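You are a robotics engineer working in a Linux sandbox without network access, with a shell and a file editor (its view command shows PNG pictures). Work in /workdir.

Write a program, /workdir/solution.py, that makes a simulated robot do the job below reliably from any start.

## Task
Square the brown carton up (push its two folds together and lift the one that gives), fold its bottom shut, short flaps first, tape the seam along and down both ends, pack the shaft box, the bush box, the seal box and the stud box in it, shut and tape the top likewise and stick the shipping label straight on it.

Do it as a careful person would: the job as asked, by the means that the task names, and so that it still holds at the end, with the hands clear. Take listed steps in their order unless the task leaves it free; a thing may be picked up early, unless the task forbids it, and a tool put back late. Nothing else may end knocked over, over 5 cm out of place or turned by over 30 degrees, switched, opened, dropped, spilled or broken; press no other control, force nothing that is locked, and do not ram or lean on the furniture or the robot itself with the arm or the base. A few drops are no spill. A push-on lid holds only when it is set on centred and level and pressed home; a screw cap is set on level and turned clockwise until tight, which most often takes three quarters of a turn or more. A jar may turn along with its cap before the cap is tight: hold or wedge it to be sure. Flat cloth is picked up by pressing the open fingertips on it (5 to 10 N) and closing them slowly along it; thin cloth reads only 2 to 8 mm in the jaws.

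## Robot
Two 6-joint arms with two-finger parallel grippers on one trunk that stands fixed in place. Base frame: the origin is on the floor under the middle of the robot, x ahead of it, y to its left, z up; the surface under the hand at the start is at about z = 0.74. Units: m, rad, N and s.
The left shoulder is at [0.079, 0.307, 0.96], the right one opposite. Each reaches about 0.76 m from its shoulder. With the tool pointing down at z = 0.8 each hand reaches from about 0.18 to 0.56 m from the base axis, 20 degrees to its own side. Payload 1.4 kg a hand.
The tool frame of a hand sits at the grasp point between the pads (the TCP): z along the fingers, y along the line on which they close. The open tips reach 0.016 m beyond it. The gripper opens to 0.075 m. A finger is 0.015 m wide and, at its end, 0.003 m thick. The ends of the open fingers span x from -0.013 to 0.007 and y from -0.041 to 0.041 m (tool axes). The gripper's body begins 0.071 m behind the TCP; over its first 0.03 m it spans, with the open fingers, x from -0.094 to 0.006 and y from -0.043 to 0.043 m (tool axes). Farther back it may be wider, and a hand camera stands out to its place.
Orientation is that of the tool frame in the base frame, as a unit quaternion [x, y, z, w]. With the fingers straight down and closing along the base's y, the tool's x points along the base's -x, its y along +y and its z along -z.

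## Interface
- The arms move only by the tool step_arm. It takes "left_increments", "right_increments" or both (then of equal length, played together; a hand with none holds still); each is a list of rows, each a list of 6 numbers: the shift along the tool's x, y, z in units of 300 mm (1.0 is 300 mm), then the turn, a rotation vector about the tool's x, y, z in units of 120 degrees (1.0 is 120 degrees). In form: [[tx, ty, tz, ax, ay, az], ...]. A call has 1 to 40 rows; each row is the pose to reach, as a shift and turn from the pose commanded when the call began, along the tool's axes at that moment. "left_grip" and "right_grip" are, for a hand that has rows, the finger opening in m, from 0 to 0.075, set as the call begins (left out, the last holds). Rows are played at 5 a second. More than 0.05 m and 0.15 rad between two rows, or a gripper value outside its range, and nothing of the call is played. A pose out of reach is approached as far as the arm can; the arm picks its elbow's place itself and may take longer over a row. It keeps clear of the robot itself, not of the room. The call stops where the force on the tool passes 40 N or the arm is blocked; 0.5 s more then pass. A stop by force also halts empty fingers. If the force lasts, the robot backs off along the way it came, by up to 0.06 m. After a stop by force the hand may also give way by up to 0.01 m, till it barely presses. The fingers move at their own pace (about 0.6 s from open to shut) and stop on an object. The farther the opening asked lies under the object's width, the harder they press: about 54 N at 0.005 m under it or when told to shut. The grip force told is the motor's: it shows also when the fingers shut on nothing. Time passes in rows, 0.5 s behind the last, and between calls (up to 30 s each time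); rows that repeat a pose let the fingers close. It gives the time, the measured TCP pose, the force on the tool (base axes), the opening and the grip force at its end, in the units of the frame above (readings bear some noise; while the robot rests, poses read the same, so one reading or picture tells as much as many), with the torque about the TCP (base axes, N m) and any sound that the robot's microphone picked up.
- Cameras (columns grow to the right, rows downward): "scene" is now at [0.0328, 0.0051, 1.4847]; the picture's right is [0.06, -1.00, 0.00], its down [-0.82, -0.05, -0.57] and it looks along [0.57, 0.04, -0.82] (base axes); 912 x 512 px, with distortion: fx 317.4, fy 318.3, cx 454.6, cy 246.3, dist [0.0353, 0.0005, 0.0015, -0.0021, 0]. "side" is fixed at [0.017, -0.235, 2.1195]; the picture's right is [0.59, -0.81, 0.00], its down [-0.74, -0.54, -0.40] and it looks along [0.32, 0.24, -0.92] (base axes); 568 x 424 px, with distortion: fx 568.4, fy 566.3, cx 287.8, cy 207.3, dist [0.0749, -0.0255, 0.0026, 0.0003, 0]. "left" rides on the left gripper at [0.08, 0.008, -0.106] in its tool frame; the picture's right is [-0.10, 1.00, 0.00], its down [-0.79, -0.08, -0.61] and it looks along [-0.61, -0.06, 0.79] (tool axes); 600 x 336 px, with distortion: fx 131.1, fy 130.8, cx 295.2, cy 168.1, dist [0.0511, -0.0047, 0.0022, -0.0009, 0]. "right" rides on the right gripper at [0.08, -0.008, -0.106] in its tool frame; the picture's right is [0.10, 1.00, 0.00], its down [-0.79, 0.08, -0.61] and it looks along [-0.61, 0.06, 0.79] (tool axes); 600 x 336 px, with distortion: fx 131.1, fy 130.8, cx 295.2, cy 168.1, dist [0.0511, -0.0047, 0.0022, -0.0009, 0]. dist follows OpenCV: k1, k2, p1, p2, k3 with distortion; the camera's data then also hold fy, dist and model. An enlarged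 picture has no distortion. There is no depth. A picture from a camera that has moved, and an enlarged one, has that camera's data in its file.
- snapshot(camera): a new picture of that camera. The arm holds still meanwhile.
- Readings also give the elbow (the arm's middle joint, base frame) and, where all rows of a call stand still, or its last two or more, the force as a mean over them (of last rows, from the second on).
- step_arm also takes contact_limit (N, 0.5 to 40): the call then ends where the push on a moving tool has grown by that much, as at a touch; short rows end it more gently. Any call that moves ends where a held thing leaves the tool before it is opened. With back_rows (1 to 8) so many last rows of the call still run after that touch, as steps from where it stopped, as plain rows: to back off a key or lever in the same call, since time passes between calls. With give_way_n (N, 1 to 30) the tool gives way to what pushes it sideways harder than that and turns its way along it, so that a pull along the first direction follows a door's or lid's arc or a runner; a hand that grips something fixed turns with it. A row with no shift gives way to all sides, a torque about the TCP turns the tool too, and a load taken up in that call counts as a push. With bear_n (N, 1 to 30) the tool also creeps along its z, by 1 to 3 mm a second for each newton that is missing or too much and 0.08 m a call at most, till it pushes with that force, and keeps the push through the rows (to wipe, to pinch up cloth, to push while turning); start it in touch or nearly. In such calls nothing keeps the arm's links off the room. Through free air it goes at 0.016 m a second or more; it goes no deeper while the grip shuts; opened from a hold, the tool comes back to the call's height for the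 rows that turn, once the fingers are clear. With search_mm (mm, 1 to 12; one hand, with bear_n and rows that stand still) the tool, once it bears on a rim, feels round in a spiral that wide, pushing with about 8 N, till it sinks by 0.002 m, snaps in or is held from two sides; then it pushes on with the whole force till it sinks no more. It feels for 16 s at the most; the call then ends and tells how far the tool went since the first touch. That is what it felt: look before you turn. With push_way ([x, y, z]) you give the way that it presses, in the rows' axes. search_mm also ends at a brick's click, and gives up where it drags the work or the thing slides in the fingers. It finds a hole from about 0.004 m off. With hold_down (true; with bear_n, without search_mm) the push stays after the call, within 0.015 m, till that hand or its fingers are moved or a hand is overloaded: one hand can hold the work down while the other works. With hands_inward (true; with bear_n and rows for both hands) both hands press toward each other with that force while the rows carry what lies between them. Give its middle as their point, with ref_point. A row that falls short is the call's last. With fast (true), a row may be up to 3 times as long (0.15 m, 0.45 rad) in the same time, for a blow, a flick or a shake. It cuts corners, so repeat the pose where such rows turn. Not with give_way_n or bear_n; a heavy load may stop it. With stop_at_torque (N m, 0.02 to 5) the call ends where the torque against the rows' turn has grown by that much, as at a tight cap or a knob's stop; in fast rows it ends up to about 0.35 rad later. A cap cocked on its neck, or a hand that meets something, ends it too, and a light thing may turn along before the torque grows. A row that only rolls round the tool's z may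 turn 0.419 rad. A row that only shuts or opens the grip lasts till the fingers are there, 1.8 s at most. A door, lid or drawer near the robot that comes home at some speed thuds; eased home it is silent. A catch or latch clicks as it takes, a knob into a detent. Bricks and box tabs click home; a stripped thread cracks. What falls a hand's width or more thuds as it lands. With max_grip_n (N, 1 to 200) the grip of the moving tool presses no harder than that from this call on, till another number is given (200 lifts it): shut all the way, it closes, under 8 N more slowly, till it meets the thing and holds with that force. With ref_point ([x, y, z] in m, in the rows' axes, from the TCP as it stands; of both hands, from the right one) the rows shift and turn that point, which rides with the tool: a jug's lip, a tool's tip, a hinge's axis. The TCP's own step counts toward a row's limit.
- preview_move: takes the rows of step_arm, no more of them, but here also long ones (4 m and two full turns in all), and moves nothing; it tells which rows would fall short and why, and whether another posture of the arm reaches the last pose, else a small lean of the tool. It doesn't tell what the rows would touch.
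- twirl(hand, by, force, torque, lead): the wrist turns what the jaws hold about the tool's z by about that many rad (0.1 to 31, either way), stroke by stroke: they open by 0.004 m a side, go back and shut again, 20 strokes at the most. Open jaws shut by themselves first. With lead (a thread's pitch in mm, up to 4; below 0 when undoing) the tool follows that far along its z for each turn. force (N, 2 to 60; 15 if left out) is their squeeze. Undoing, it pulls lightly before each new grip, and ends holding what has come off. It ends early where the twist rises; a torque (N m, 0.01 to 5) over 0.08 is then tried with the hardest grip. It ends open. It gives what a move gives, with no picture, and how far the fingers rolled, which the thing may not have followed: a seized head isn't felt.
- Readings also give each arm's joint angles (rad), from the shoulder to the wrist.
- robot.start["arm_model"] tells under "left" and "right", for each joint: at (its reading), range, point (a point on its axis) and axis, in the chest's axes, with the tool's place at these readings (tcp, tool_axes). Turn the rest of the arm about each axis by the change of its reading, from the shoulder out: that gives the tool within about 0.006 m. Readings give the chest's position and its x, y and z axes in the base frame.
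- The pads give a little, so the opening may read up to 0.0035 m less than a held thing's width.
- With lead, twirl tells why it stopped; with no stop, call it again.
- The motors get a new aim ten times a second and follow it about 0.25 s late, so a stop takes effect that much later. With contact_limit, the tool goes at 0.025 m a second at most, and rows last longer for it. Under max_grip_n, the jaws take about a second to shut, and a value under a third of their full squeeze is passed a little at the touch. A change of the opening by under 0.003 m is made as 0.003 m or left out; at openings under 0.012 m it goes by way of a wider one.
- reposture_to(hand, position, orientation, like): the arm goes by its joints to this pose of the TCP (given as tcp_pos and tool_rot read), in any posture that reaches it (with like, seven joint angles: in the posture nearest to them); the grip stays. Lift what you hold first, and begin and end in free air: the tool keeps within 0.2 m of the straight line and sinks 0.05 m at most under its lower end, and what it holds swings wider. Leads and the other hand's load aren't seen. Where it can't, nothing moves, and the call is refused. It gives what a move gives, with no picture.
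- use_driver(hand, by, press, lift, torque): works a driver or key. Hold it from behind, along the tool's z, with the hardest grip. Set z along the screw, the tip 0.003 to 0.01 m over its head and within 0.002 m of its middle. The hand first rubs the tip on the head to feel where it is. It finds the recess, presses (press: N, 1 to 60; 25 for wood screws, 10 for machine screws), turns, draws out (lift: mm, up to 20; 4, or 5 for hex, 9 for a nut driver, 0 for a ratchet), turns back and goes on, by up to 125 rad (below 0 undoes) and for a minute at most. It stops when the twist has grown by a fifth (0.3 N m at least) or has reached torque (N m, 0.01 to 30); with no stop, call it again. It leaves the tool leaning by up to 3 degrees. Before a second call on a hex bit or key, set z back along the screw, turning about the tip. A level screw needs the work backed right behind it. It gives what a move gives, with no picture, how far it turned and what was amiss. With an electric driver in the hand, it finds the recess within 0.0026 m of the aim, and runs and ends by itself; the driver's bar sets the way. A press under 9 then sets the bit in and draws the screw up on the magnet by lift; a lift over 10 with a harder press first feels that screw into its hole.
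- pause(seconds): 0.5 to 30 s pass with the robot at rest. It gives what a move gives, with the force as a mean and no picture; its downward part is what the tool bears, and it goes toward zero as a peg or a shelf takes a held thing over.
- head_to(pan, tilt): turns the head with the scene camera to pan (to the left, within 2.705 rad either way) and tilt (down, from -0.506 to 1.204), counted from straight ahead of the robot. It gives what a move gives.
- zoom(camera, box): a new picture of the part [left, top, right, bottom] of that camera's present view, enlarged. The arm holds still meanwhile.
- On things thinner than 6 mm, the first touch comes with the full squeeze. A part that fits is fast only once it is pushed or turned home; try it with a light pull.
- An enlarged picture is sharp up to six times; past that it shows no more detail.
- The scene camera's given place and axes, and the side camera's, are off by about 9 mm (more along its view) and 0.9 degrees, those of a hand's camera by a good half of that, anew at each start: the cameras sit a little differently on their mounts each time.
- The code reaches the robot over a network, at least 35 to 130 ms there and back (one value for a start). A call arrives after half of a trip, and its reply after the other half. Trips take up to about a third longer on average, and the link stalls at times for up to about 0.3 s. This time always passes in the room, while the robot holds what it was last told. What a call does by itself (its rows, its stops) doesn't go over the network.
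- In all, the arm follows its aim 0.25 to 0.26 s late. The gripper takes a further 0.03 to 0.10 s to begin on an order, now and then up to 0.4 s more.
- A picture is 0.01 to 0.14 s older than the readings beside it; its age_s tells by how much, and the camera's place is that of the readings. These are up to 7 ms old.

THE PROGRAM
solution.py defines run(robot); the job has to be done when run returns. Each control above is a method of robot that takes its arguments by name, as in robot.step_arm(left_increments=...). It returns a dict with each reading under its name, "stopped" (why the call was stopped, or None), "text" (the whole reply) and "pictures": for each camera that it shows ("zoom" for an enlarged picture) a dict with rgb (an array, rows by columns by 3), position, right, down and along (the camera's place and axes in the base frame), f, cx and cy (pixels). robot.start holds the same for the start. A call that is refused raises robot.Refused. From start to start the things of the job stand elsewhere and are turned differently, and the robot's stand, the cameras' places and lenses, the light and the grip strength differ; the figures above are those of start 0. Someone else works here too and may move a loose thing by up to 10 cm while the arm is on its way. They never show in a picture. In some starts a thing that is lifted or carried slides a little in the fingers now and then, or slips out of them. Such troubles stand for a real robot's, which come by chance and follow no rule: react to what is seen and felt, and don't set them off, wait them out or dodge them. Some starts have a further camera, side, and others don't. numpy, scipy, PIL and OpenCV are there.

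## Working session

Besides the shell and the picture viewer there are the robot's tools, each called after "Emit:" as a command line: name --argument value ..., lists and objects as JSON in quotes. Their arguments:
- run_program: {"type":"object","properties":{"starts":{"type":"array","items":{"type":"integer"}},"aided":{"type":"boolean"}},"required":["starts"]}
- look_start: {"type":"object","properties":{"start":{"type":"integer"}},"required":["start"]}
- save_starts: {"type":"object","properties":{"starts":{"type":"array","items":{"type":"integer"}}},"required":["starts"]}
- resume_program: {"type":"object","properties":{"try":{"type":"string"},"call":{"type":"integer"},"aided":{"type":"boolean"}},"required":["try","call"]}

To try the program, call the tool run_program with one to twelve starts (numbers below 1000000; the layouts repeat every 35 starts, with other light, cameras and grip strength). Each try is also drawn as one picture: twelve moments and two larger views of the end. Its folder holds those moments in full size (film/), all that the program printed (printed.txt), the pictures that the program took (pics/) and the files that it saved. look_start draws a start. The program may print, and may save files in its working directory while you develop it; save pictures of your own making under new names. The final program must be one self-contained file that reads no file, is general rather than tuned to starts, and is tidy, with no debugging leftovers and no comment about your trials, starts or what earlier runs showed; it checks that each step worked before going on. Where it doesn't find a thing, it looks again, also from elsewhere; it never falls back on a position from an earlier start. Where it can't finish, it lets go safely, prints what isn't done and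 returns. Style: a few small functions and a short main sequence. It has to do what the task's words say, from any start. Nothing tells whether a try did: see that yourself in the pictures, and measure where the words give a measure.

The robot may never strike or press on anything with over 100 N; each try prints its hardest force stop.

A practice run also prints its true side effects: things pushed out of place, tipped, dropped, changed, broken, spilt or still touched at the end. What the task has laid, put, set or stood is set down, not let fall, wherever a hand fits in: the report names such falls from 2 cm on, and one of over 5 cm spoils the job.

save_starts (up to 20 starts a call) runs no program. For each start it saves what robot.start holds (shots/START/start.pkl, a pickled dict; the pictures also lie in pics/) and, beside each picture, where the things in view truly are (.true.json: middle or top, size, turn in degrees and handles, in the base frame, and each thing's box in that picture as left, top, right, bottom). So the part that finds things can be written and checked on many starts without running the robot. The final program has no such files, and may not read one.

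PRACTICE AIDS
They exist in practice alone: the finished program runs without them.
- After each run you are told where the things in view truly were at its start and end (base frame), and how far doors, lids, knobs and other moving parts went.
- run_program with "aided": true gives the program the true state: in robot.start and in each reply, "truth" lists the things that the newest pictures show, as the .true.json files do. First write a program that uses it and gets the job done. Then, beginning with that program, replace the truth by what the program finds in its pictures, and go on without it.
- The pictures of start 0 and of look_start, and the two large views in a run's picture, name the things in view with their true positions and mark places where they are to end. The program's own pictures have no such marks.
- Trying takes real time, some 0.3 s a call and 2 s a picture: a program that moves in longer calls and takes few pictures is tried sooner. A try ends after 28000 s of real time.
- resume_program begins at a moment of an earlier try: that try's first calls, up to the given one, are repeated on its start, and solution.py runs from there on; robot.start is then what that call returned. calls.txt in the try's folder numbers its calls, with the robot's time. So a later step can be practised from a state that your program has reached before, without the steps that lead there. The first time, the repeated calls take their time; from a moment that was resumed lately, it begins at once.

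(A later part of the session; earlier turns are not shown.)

View /workdir/v/a.png

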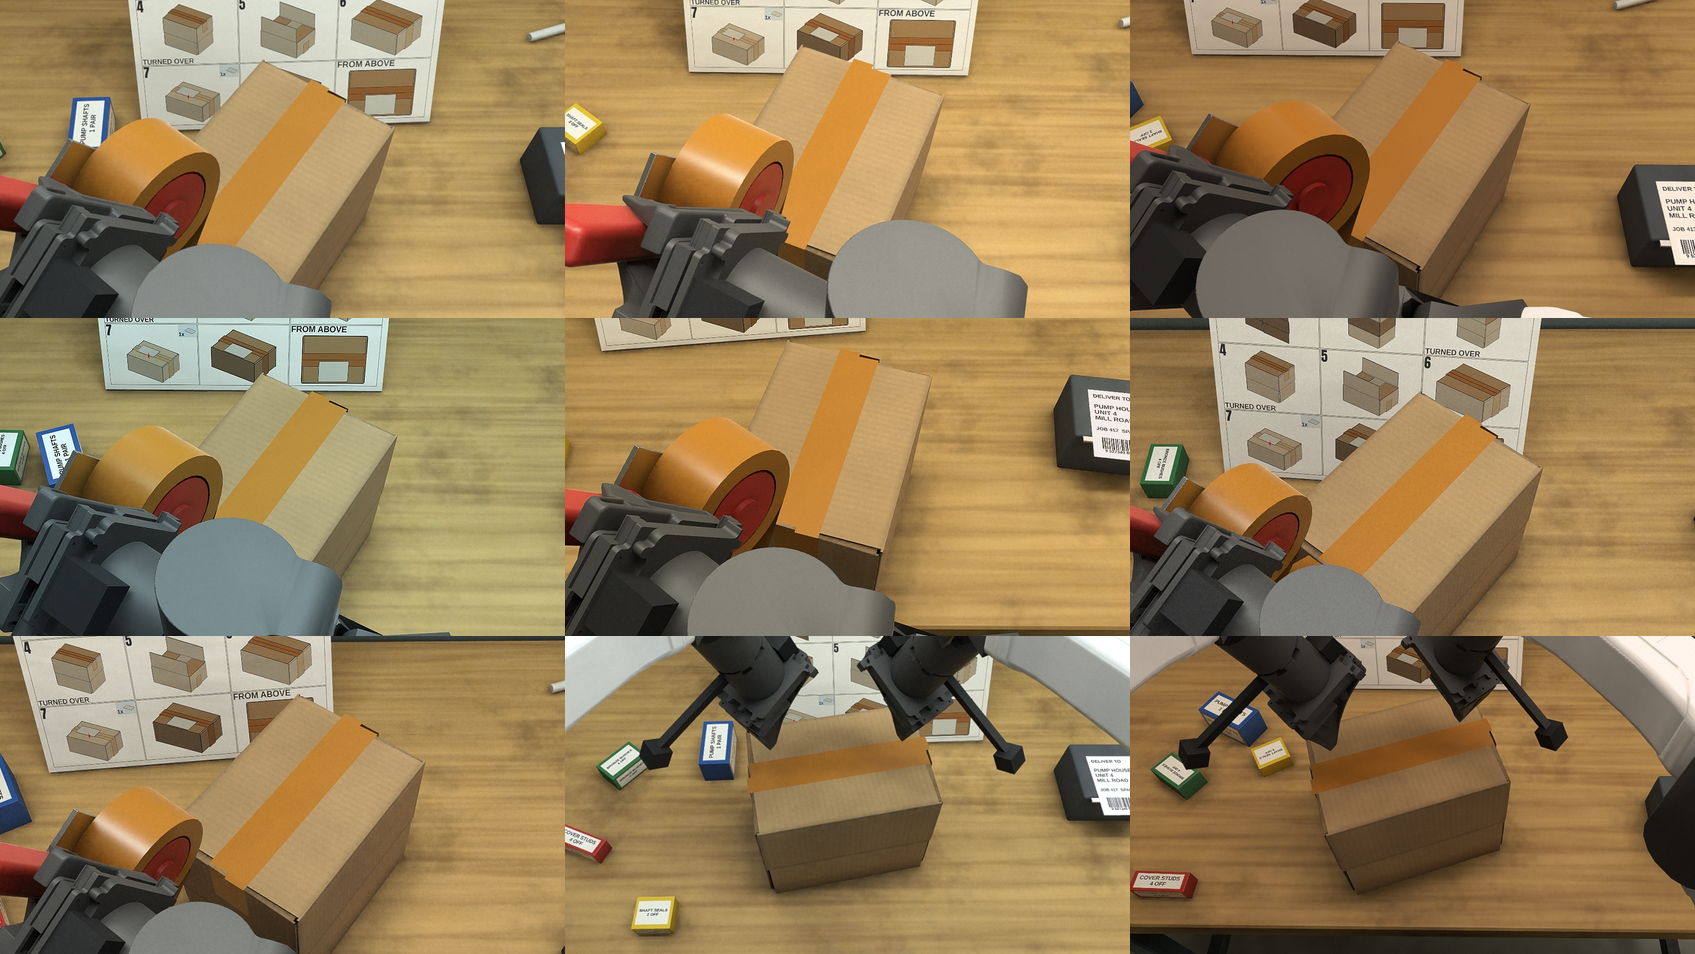

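```bash
cd /workdir && wc -l src/*.py dev/*.py && cat src/e_job.py | sed -n 1,520p
```

```text
   276 src/a_kin.py
   165 src/b_rig.py
    48 src/c_things.py
    72 src/d_see.py
  1000 src/e_job.py
   129 dev/aid.py
    16 dev/cases.py
    21 dev/col.py
    37 dev/debug.py
   117 dev/dry.py
   146 dev/dv.py
     6 dev/ed.py
    86 dev/ex.py
    69 dev/kin.py
    13 dev/lib.py
    31 dev/ov.py
    30 dev/plan.py
    18 dev/tops.py
    12 dev/x_crack.py
    14 dev/x_data.py
    12 dev/x_fetch.py
    22 dev/x_fric.py
     5 dev/x_label.py
    13 dev/x_probe.py
    10 dev/x_t.py
  2368 total


# ---------------------------------------------------------------- picking and placing

ABOVE = 0.055 * Z


def pick(rig, hand, name, grasp, width, force):
    """Takes a thing by this grasp (a pose in its frame) and lifts it a little; False if the jaws missed it."""
    T = rig.places[name] @ grasp
    rig.travel(hand, moved(T, ABOVE), min(0.075, width + 0.03))
    rig.track({hand: [moved(T, 0.04 * Z), T]}, cap=3)
    rig.grip(hand, 0, force)
    rig.shift(**{hand: 0.035 * Z})
    if abs(rig.opening(hand) - width) > 0.007:
        rig.move({hand: T})
        rig.grip(hand, 0.075)
        rig.shift(**{hand: ABOVE})
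        return False
    rig.load[hand] = balls_of(name, np.linalg.inv(grasp))
    del rig.blocks[name]
    return True


def release(rig, hand, name, place, spread=0.03):
    rig.grip(hand, min(0.075, rig.opening(hand) + spread))
    rig.load[hand] = NOTHING
    note(rig, name, place)


def set_down(rig, hand, name, grasp, place):
    T = place @ grasp
    rig.travel(hand, moved(T, 0.04 * Z), step=0.03)
    rig.track({hand: moved(T, 0.015 * Z)}, tries=2)
    rig.move({hand: [moved(rig.told[hand], -0.015 * Z), moved(T, -0.002 * Z)]}, 0.008)
    release(rig, hand, name, place)
    rig.shift(**{hand: ABOVE + 0.01 * Z})


def on_table(rig, points):
    """How far the outermost of these points lies inside the table's edges."""
    return -clearance(np.c_[points[:, :2], np.full((len(points), 2), [-1, 0])][:, None], [rig.table]).max()


def spots(xs, ys, yaws, z=TABLE):
    return [flat(x, y, yaw, z) for x in xs for y in ys for yaw in yaws]


def drag(rig, start, goal, height, reach):
    """Slides the carton with a fingertip of each hand pressed on its top; reach gives their places along it."""
    path = [between(start, goal, s) for s in np.linspace(0, 1, 9)]
    touches, others = {}, [None] * 3
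    for hand, along in zip(HANDS, reach):
        def balls(poses):
            return arm_balls(hand, np.array([joints(hand, T) for T in poses[::4]]), hand_balls(0))

        def room(poses):
            apart = min(clearance(mine[None], [], theirs)[0] for mine, theirs in zip(balls(poses), others))
            return min(0.02, apart - 0.01, rig.rate(hand, [moved(T, up * Z) for T in poses[::4] for up in (0.01, 0.04)], ('carton',)))

        touches[hand] = best([[tip(put(T, [0, along, height]), aim(-azimuth * SIGN[hand], lean)) for T in path]
                              for lean in (25, 10, 37) for azimuth in (45, 20, 70, 0)], room, -0.005)
        others = balls(touches[hand])
    for hand, poses in touches.items():
        rig.travel(hand, moved(poses[0], 0.04 * Z), 0)
    rig.track({hand: moved(poses[0], 0.012 * Z) for hand, poses in touches.items()}, cap=3)
    rig.move({hand: poses[0] for hand, poses in touches.items()}, 0.01)
    way = {hand: unit(tip_of(poses[-1]) - tip_of(poses[0]) + 1e-6 * Z) for hand, poses in touches.items()}
    rig.move({hand: [pushing(hand, poses[0], -4 * Z)] + [pushing(hand, T, 2 * way[hand] - 4 * Z) for T in poses]
              for hand, poses in touches.items()}, 0.01)
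    rig.shift(left=0.05 * Z, right=0.05 * Z)


# ---------------------------------------------------------------- the gun

TAPING_GRASP = pose(HANDLE, aim(180))


def plain_grasp(lean):
    return pose(HANDLE, aim(0, lean))


def gun_room(rig, place, grasps):
    """Room to spare for the gun at this place, and for the hand at these grasps."""
    balls = balls_of('gun', moved(place, 0.012 * Z))
    room = clearance(balls[None], rig.obstacles(('gun', 'table')))[0]
    return min(room, on_table(rig, balls[6:]), *(rig.rate('right', moved(place @ G, up * Z), ('gun',), 0.05) + 0.3 * (up - 0.01) for G in grasps for up in (0.01, 0.05)))


def take_gun(rig, grasp):
    for _ in range(3):
        find_gun(rig)
        if pick(rig, 'right', 'gun', grasp, 0.022, 200):
            return
        rig.retire('right')
    raise Trouble('the tape gun could not be taken')


def turning_place(rig, C, height, lean):
    """The room at the place on the carton where the gun can lie so that the hand can take it either way round, and that place."""
    def room(T):
        poses = [moved(T @ G, up * Z) for G in (plain_grasp(lean), TAPING_GRASP) for up in (0.02, 0.055)]
        spare = 0.1 * margin('right', poses)
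        return spare if spare < 0 else min(clearance(balls_of('gun', T)[None], rig.obstacles(('gun', 'carton', 'table')))[0], rig.rate('right', poses, ('gun', 'carton'), 0.05))

    xs, ys = ((-0.06, -0.03, 0), np.arange(-0.24, 0.04, 0.03)) if height < 0.05 else ((-0.03, 0), (-0.06, -0.03, 0, 0.03))
    places = [pose(put(C, [x, y, height]), turn(Z, yaw)) @ pose([-0.03, 0, 0]) for x in xs for y in ys for yaw in range(-100, -20, 10)]
    return max(((room(T), T) for T in places), key=lambda pair: pair[0])


def park_gun(rig):
    """Lays the gun, held for taping, as far to the right as there is room."""
    places = spots(np.arange(0.25, 0.6, 0.03), np.arange(-0.63, -0.1, 0.03), range(75, 300, 15))
    places = sorted((T for T in places if margin('right', T @ TAPING_GRASP) > 0.12), key=lambda T: balls_of('gun', T)[:, 1].max())
    place = next((T for T in places if gun_room(rig, T, [TAPING_GRASP]) > 0.012), None)
    if place is None:
        raise Trouble('there is no room for the tape gun')
    set_down(rig, 'right', 'gun', TAPING_GRASP, place)


def home_lean(rig, ignore=()):
    return best((0, 15, 30), lambda lean: min(0.015, rig.rate('right', [moved(rig.places['gun home'] @ plain_grasp(lean), up * Z) for up in (0, 0.065)], ('gun', 'table') + ignore)))


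def ready_gun(rig):
    """Turns the gun round, since the wrist can tape with it only when it holds it back to front."""
    lean = home_lean(rig)
    place = turning_place(rig, rig.places['carton'], 0.012, lean)[1]
    take_gun(rig, plain_grasp(lean))
    set_down(rig, 'right', 'gun', plain_grasp(lean), place)
    take_gun(rig, TAPING_GRASP)
    park_gun(rig)


def return_gun(rig):
    """Slides the finished carton to where the label can be put on, and turns the gun round on it again."""
    park_gun(rig)
    lean, home = home_lean(rig, ('carton',)), balls_of('gun', rig.places['gun home'])[None]
    goals = [C for C in spots((0.44, 0.48), (0.05, 0.09, 0.13), (25, 0, 90))
             if standing_room(rig, C, 0.1) > 0.01 and clearance(home, [block(C, *SHAPES['top shut'][0])])[0] > 0.03]
    goals = [C for yaw in (25, 0, 90) for C in goals if abs(yaw_of(C) - yaw) < 1 and turning_place(rig, C, CREASE['top'] + 0.003, lean)[0] > 0.008]
    goal = best([next(C for C in goals if round(yaw_of(C)) == yaw) for yaw in {round(yaw_of(C)) for C in goals}], lambda C: 200 - label_plan(rig, label_places(C))[0])
    slide_shut(rig, 'top', goal, lambda C, tries: gap(C, goal)[0] < 0.02 and gap(C, goal)[1] < 0.15)
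    rig.retire('left')
    take_gun(rig, TAPING_GRASP)
    set_down(rig, 'right', 'gun', TAPING_GRASP, turning_place(rig, rig.places['carton'], CREASE['top'] + 0.003, lean)[1])
    take_gun(rig, plain_grasp(lean))
    set_down(rig, 'right', 'gun', plain_grasp(lean), rig.places['gun home'])


# ---------------------------------------------------------------- squaring and turning

def at_fold(C, hand, point, lean=45):
    return C @ tip(point, turn(X, -lean * SIGN[hand]) @ aim(0))


def fold_at(angle):
    """The right fold of the carton as it is opened."""
    return np.array([0, -0.12, 0.004]) + 0.168 * turn(X, -angle) @ -Y


def clamp(C, hand, centre, pitch, out=0.0):
    """Fingertips against an end wall."""
    R = turn(Y, pitch) @ axes(turn(X, -78 * SIGN[hand]) @ -Z, Z)
    return C @ tip(centre + (0.12 + out) * SIGN[hand] * Y - 0.005 * R[:, 0], R)


# For each quarter turn: the tilts (0 is bottom up), how far the bottom reaches, the grip point and the jaws' opening.
TURNS = {1: ((-90, 0), DEPTH + FLAP, np.array([0, 0, 0.02]), 0.05),
         2: ((0, -90), DEPTH + 0.004, np.array([0.02, 0, 0]), 0.05),
         3: ((-90, -180), DEPTH + 0.004, np.array([0.02, 0, 0.01]), 0.035)}


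def quarter_turn(number, start, goal):
    """Frames, grip points and angles by which the carton is turned."""
    tilts, bottom, grip, _ = TURNS[number]

    def height(tilt):
        up = np.cos(np.radians(tilt))
        return max(-up * bottom, up * (DEPTH + FLAP)) + 0.089 * abs(np.sin(np.radians(tilt)))

    shares = np.r_[0, np.linspace(0, 1, 10), 1]
    lifts = np.r_[0, np.full(10, 0.03), 0]
    turned = shares * (tilts[1] - tilts[0])
    return [(between(start, goal, s), (height(tilts[0] + a) + lift) * Z + turn(Y, a) @ grip, a + 90 * (number > 1))
            for s, a, lift in zip(shares, turned, lifts)]


def turn_plan(rig, number, start, goal, ignore=()):
    """The room that a quarter turn leaves, and each hand's best roll for it."""
    stages, rolls, spare = quarter_turn(number, start, goal), {}, 1

    def rate(hand, roll):
        poses = [clamp(C, hand, p, a + roll) for C, p, a in stages[4:9:2]]
        poses += [clamp(C, hand, p, a + roll, out) for C, p, a in (stages[0], stages[-1]) for out in (0, 0.02)]
        return rig.rate(hand, poses, ('carton',) + ignore, TURNS[number][3])

    for hand in HANDS[::-1]:
        room, rolls[hand] = max((rate(hand, roll), roll) for roll in (-90, -75, -60, -45))
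        spare = min(spare, room)
        if ignore and spare < -0.01:
            break
    return spare, rolls


def stations():
    """Places where the carton faces the robot, so that both hands reach it alike."""
    return [flat(x, y, np.degrees(np.arctan2(y, x - 0.06)) + skew)
            for x in (0.39, 0.42, 0.45, 0.48) for y in np.arange(0, 0.21, 0.03) for skew in (-6, -3, 0, 3)]


def outline(C, low, high):
    return put(C, [[x, y, 0] for x in (low[0], high[0]) for y in (low[1], high[1])])


def standing_room(rig, C, half):
    """Room round the carton that reaches so far across, and how safely it stands on the table."""
    rim = np.vstack([rod([x, -0.125, 0.03], [x, 0.125, 0.03], 0, 4) for x in (-half, half)])
    return min(clearance(np.c_[put(C, rim[:, :3]), rim[:, 3]][None], rig.obstacles(('carton', 'table', *BOXES)))[0],
               on_table(rig, outline(C, [-0.04, -0.12], [0.04, 0.12])) - 0.015)


def rate_station(rig, C):
    room = min(standing_room(rig, C, 0.137), 0.01 + 0.1 * swing_poses(C, C, 'bottom')[0])
    return room if room < 0 else min(room, *(turn_plan(rig, n, C, C, tuple(BOXES))[0] for n in TURNS))


def rate_bench(rig, C):
    """How well the open carton stands for folding its short flaps and for packing."""
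    return min(standing_room(rig, C, 0.1), 0.1 * swing_poses(C, C, 'bottom')[0], 0.1 * margin('left', inside(C, 'stud box', -0.036, 0.012, 0.02, 0)),
               rig.rate('left', long_flap(C, 'top', 'left', -1, 0, 0.025, 0.03), ('carton', *BOXES)),
               *(short_flap_skew(rig, C, end, hand)[0] for hand in HANDS for end in CREASE))


def rate_squaring(rig, C, station):
    boxes = tuple(BOXES)
    poses = {'left': [at_fold(C, 'left', [0, 0.14, 0.02]), at_fold(C, 'left', [0, 0.12, 0.03], 62)],
             'right': [at_fold(C, 'right', [0, -0.31, 0.02]), cradle(C, 10, 0.06), cradle(C, 90), cradle(C, 135)]}
    rim = np.vstack([rod([x, -0.29, 0.02], [x, 0.12, 0.02], 0, 9) for x in (-0.137, 0, 0.137)])
    room = clearance(np.c_[put(C, rim[:, :3]), rim[:, 3]][None], rig.obstacles(boxes + ('carton', 'table')))[0]
    spare = min(room, on_table(rig, outline(C, [-0.05, -0.29], [0.05, 0.14])) - 0.01,
                *(rig.rate(hand, poses[hand], boxes + ('carton', 'table')) for hand in HANDS))
    return spare if spare < -0.003 else min(spare, turn_plan(rig, 1, C, station, boxes)[0])


def choose_places(rig):
    """Where the carton is turned, where its flaps are folded, where it is taped and where it is squared."""
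    now = rig.places['carton']
    station = best(stations(), lambda C: min(rate_station(rig, C), 0.01) - 0.02 * gap(C, flat(0.44, 0, 0))[0], -0.005)
    bench = best([station] + spots((0.39, 0.42, 0.45), (0, 0.04, 0.08), (0, 8)), lambda C: min(rate_bench(rig, C), 0.01) - 0.01 * gap(C, station)[0], 0)
    options = spots(np.arange(0.38, 0.49, 0.02), np.arange(0, 0.22, 0.03), range(-1, 24, 6))
    squaring = best(options, lambda C: min(rate_squaring(rig, C, station), 0.01) - 0.01 * gap(C, now)[0], -0.003)
    rig.places.update(station=station, bench=bench, squaring=squaring, **{end + ' taping': taping_place(rig, end, bench) for end in CREASE})


LEFT_FOLD, RUN_UP, JAWS = 0.121 * Y, 0.016 * Y, 0.028


def squeeze(C, right, fold, force, left_lean=38, lift=1):
    """Commands under which the right hand, at this pose, pushes its fold toward the left fingertip."""
    way = C[:3, :3] @ unit(LEFT_FOLD - fold) * force
    return {'left': pushing('left', at_fold(C, 'left', LEFT_FOLD, left_lean), -way * [0.85, 0.85, 0] - (2 + 0.25 * force) * Z),
            'right': pushing('right', right, way + lift * Z)}


def span(rig):
    return np.linalg.norm(tip_of(rig.at('left')) - tip_of(rig.at('right')))


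def nudge(C, jaws, angle, out=0.0):
    """The right hand with its upper fingertip in the middle of the fold; at angle 0 the lower one is on the table."""
    reach = (jaws / 2 + 0.003) * np.sqrt(0.5)
    return at_fold(C, 'right', fold_at(angle) + [0, -0.002 - reach - out, reach - 0.006])


def meet_folds(rig, C, jaws):
    """Stands the left fingertip on the table as a stop and pushes the carton up to it; C is where it then lies."""
    poses = {'left': at_fold(C, 'left', LEFT_FOLD, 38), 'right': nudge(C, jaws, 0, 0.03)}
    for hand, T in poses.items():
        rig.travel(hand, moved(T, 0.035 * Z), jaws * (hand == 'right'))
    rig.track({hand: moved(T, 0.012 * Z) for hand, T in poses.items()}, cap=3)
    rig.move({hand: [T, pushing(hand, T, -(7 if hand == 'left' else 3) * Z)] for hand, T in poses.items()}, 0.008)
    hover = (rig.at('right')[2, 3] - poses['right'][2, 3] + 0.002) * Z
    rig.track({'right': [moved(nudge(C, jaws, 0, out), hover) for out in (0.03, 0.015)]}, cap=2, step=0.008)
    log('hover', hover[2], rig.at('right')[2, 3] - poses['right'][2, 3] - hover[2], tip_of(rig.at('left'))[2])
    return rig.move(squeeze(C, moved(nudge(C, jaws, 0), hover), fold_at(0), 10, lift=0), 0.006)


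def press_folds(rig, C, jaws, stages):
    steps = [squeeze(C, nudge(C, jaws, angle), fold_at(angle), force) for angle, force in stages]
    rig.move({hand: [step[hand] for step in steps] for hand in HANDS}, 0.008)


def crack_open(rig, C, jaws):
    """Pushes the folds together and lifts the right one a little, so that it stays ajar; False if the carton stayed flat."""
    if not meet_folds(rig, C, jaws):
        return False
    before = span(rig)
    for stages in (((2, 24), (2, 24), (5, 24), (5, 24), (9, 22)), ((16, 16), (22, 12), (27, 10))):
        press_folds(rig, C, jaws, stages)
        log('crack', find_shear(rig, C), round(1000 * (span(rig) - before), 1))
        if span(rig) < before - 0.025:
            return False
    gave = span(rig) < before - 0.005
    for stages in (((33, 8.5), (40, 7.5)), ((28, 6), (20, 4))):
        press_folds(rig, C, jaws, stages)
        log('crack', find_shear(rig, C), round(1000 * (span(rig) - before), 1))
    rig.move({'left': at_fold(C, 'left', LEFT_FOLD, 38), 'right': nudge(C, jaws, 20, 0.004)}, 0.01, {'right': 0.07})
    log('cracked', gave, find_shear(rig, C))
    return gave


def cradle(C, angle, out=0.0):
    """The right jaws, open by JAWS, astride the right fold."""
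    below = max(angle, 45)
    lower = JAWS * np.sqrt(0.5) / np.sin(np.radians(below)) * turn(X, -below) @ Y
    return at_fold(C, 'right', fold_at(angle) + lower + JAWS / 2 * turn(X, -45) @ Z - out * Y)


def lift_fold(rig, C, angles):
    steps = [squeeze(C, cradle(C, a), fold_at(a), np.interp(a, [10, 16, 22, 30, 45, 90], [18, 15, 12, 9, 6.5, 4.5]),
                     np.interp(a, [10, 30, 75, 105], [38, 45, 45, 62])) for a in angles]
    rig.insist({hand: [step[hand] for step in steps] for hand in HANDS}, 0.009)
    log('lift', angles[-1], find_shear(rig, C), rig.at('right')[:3, 3] - cradle(C, angles[-1])[:3, 3], tip_of(rig.at('left')) - put(C, LEFT_FOLD), round(span(rig), 3))


def square_up(rig):
    """Opens the carton and bends it past square, so that it springs back to square."""
    for jaws in (0.007, 0.01, 0.004, 0.007):
        C, out = place_flat(rig) @ pose(RUN_UP), 0
        if find_shear(rig, C) > 5.5:
            stop, out = at_fold(C, 'left', LEFT_FOLD, 38), RUN_UP[1]
            rig.travel('left', moved(stop, 0.035 * Z), 0)
            rig.move({'left': [stop, pushing('left', stop, -7 * Z)]}, 0.008)
            rig.travel('right', cradle(C, 14, 0.07), 0.07)
        elif not crack_open(rig, C, jaws):
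            rig.shift(left=0.05 * Z, right=C[:3, :3] @ [0, -0.05, 0.04])
            continue
        rig.move({'right': [cradle(C, 13, 0.05), cradle(C, 13, out)]}, 0.012)
        rig.grip('right', JAWS)
        for angles in ((14,), (22,), (30,), (45,)):
            lift_fold(rig, C, angles)
        if find_shear(rig, C) > 25:
            break
        rig.insist({'left': [at_fold(C, 'left', LEFT_FOLD)] * 2, 'right': [cradle(C, 25), cradle(C, 10)]}, 0.01)
        rig.grip('right', 0.07)
        rig.insist({'right': cradle(C, 10, 0.07)}, 0.012)
        rig.shift(left=0.05 * Z, right=0.05 * Z)
    else:
        raise Trouble('the carton would not open')
    for angles in ((60, 75), (90, 105), (120,), (130,)):
        lift_fold(rig, C, angles)
    rig.call('pause', seconds=30)
    rig.insist({'right': [cradle(C, a) for a in (120, 105, 90)] + [backed(cradle(C, 85), 0.04)]}, 0.012)
    rig.insist({'left': at_fold(C, 'left', LEFT_FOLD + [0, 0.03, 0.004], 62)}, 0.012)
    rig.shift(left=C[:3, :3] @ [0, 0.03, 0.06])
    log('square', find_shear(rig, C))
    if abs(find_shear(rig, C) - 90) > 15:
        raise Trouble('the carton is not square')


def turn_over(rig, number, before, after):
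    """Turns the carton by a quarter between both hands and sets it down at the station."""
    start = find_carton(rig, before)
    spare, rolls = turn_plan(rig, number, start, rig.places['station'])
    log('turn', number, spare, rolls)
    if spare < -0.035:
        raise Trouble('the carton stands where it cannot be turned')
    plan = quarter_turn(number, start, rig.places['station'])

    def poses(stages, out=0.0, force=0.0):
        return {hand: [pushing(hand, clamp(C, hand, p, a + rolls[hand], out), -force * SIGN[hand] * C[:3, 1]) for C, p, a in stages] for hand in HANDS}

    for hand, (T,) in poses(plan[:1], 0.02).items():
        rig.travel(hand, T, TURNS[number][3])
    rig.move(poses(plan[:1]), 0.012)
    for stages in (plan[:1] + plan[:2], plan[2:7], plan[7:-1], plan[-1:]):
        rig.move(poses(stages, force=6), 0.011)
        log(' turning', turn_report(rig, stages[-1]))
    rig.move(poses(plan[-1:], 0.003), 0.006)
    rig.move(poses(plan[-1:], 0.035))
    note(rig, 'carton', rig.places['station'], after)


# ---------------------------------------------------------------- the flaps

def on_flap(C, end, way, angle, R, out, aside, up=0.068):
    """The hand, turned by R, with its fingertip on the outside of the flap that folds this way."""
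    crease = CREASE[end] * Z - way * [WIDTH, LENGTH, 0] - 0.0035 * abs(way[1]) * Z
    return C @ tip(crease + aside + turn(np.cross(Z, way), angle) @ (up * Z - out * way), R)


def short_flap(C, end, hand, skew, angle, out=0.002):
    R = aim(-90 * SIGN[hand] + skew, np.interp(angle, [0, 30, 70, 130], [60, 45, 45, 15]))
    return on_flap(C, end, -SIGN[hand] * Y, angle, R, out, 0.025 * (end == 'top' and hand == 'right') * X)


def short_flap_skew(rig, C, end, hand):
    """The room that a hand has at its short flap, and how far it is best turned for it."""
    return max((min(0.012, rig.rate(hand, [short_flap(C, end, hand, skew, *at) for at in ((0, 0.04), (30, 0.06), (70,), (97,), (125,), (155,))], ('carton', *BOXES)))
                - 1e-5 * abs(skew), skew) for skew in (0, -12, 12, -24, 24))


def long_flap(C, end, hand, side, angle, out=0.003, along=0.0, azimuth=-125, up=0.068):
    """A fingertip on the outside of the far (side 1) or near (side -1) long flap."""
    aims = ((azimuth, 50, 0), (-90, 25, -22)) if side > 0 else ((0, 65, 0), (0, 35, 0)) if hand == 'right' else ((-50, 55, 0), (-50, 35, 0))
    R = aim(*(np.interp(angle, [0, 90], pair) for pair in zip(*aims)))
    return on_flap(C, end, -side * X, angle, R, out, along * Y, up)


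def bend(rig, on, spans, cap=12, force=0, brace=None):
    """Bends flaps through their spans of angles; the fingertips wait for the card, so as not to slide down it.

    brace gives the hand that keeps the carton in place meanwhile, its pose and how hard it bears down."""
    angle, last = min(a for a, _ in spans.values()), max(b for _, b in spans.values())
    for _ in range(8 + int(last - angle) // 8):
        goals, ways, push = {}, {}, {}
        for hand, span in spans.items():
            a = np.clip(angle, *span)
            goals[hand], ways[hand] = on(hand, a), unit(tip_of(on(hand, a + 1)) - tip_of(on(hand, a - 1)))
            push[hand] = force * min(1, (a - span[0]) / 28) * ways[hand]
        if brace:
            hand, T, down = brace
            goals[hand], ways[hand] = rig.level(hand, T) if down else T, sum(ways.values()) * [-1, -1, 0]
            push[hand] = sum(push.values()) * [-1, -1, 0] - down * Z
        rig.track(goals, cap, push=push)
        lag = sum((tip_of(T) - tip_of(rig.at(hand))) @ ways[hand] for hand, T in goals.items()) / len(spans) / 0.0012
        log(' bend', round(angle), round(lag))
        if angle == last and lag < 6:
            return
        angle = min(last, angle + np.clip(20 - lag, 0, 14))


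def fold_short_flaps(rig, end):
    """Bends both flaps far in and holds them, since card springs back; over the boxes a long flap traps the right one."""
    deepest = {'left': 155, 'right': 155 if end == 'bottom' else 97}

    def on(hand, *at):
        return short_flap(C, end, hand, skews[hand], *at)

    def let_go(*hands):
        rig.insist({hand: [on(hand, a) for a in np.linspace(deepest[hand], 45, 8)] + [on(hand, 30, 0.06)] for hand in hands}, 0.025)

    def trap(hand, angle, out=0.003):
        return long_flap(C, end, hand, -1, angle, out, 0.03)

    for tries in range(4):
        C = on_bench(rig, end)
        angles = find_flaps(rig, C, end)
        if min(angles[hand] for hand in HANDS) > 76:
            return
        if tries == 3:
            raise Trouble('the short flaps would not stay in')
        skews = {hand: short_flap_skew(rig, C, end, hand)[1] for hand in HANDS}
        first = {hand: np.clip(angles[hand] - 10, -5, 70) for hand in HANDS}
        for hand in HANDS:
            rig.travel(hand, on(hand, first[hand], 0.04), 0)
        rig.track({hand: on(hand, first[hand], 0.015) for hand in HANDS}, cap=3)
        ahead = max(HANDS, key=first.get)
        if abs(first['left'] - first['right']) > 25:
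            first[ahead] = 97
            bend(rig, on, {ahead: (angles[ahead], 97)})
        bend(rig, on, {hand: (first[hand], deepest[hand]) for hand in HANDS})
        rig.call('pause', seconds=30)
        if end == 'top':
            let_go('left')
            rig.travel('left', trap('left', 0, 0.025))
            bend(rig, trap, {'left': (0, 70)}, 8)
            let_go('right')
            rig.move({'left': [trap('left', 45), trap('left', 25, 0.04)]})
        else:
            let_go(*HANDS)


def swing_poses(start, goal, end):
    """The left jaws round the far flap's edge on the way from start to goal, and the margin that the joints keep."""
    options = [[between(start, goal, s) @ pose([WIDTH, along, CREASE[end] + 0.072 + 0.004 * (lean > 70)], aim(-90, lean)) for s in np.linspace(0, 1, 6)]
               for along, lean in ((0.06, 50), (0.06, 62), (0.03, 62), (0.03, 68), (0.02, 75))]
    return max(((min(0.15, margin('left', poses + [moved(poses[k], 0.04 * Z) for k in (0, -1)])), poses) for poses in options), key=lambda pair: pair[0])


def swing_to(rig, end, goal):
    """Slides and turns the open carton by its far flap."""
    for _ in range(3):
        C = find_carton(rig, end + ' open')
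        distance, angle = gap(C, goal)
        if distance < 0.015 and angle < 0.08:
            return C
        poses = swing_poses(C, goal, end)[1]
        rig.travel('left', moved(poses[0], 0.04 * Z), 0.07)
        rig.track({'left': [moved(poses[0], 0.025 * Z), poses[0]]}, cap=3)
        rig.grip('left', 0)
        rig.track({'left': poses[1:] + poses[-1:]}, cap=6, step=0.012)
        rig.grip('left', 0.05)
        rig.shift(left=0.045 * Z)
        note(rig, 'carton', goal, end + ' open')
    return find_carton(rig, end + ' open')


def on_bench(rig, end):
    C = find_carton(rig, end + ' open')
    return C if rate_bench(rig, C) > 0.003 or find_flaps(rig, C, end)['left'] > 76 else swing_to(rig, end, rig.places['bench'])


def bend_long_flaps(rig, C, end, angles):
    """Bends one long flap down after the other, and the other hand keeps the carton from sliding away."""
    def on(hand, angle, out=0.003, up=0.068):
        return long_flap(C, end, hand, SIGN[hand], angle, out, azimuth=azimuth, up=up)

    azimuth = best((-155, -145, -135, -125, -115), lambda a: min(0.012, rig.rate('left', [long_flap(C, end, 'left', 1, *at, azimuth=a) for at in ((0, 0.035), (35, 0.05), (88,))], ('carton',))) - 1e-5 * a, -0.03)
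    for hand in HANDS[::-1]:
        rig.travel(hand, on(hand, angles[hand], 0.035), 0.04 * (hand == 'right'))
    order, brace = HANDS[::-1], None
    if angles['right'] < 25:
        order, brace = HANDS, ('right', on('right', angles['right'], 0, 0.04), 0)
        rig.track({'right': on('right', angles['right'], 0.015, 0.04)}, cap=3)
    for hand in order:
        rig.lead[hand] = np.zeros(6)
        rig.track({hand: on(hand, angles[hand], 0.015)}, cap=3)
        bend(rig, on, {hand: (angles[hand] - 5, 88)}, 7, 4.5, brace)
```

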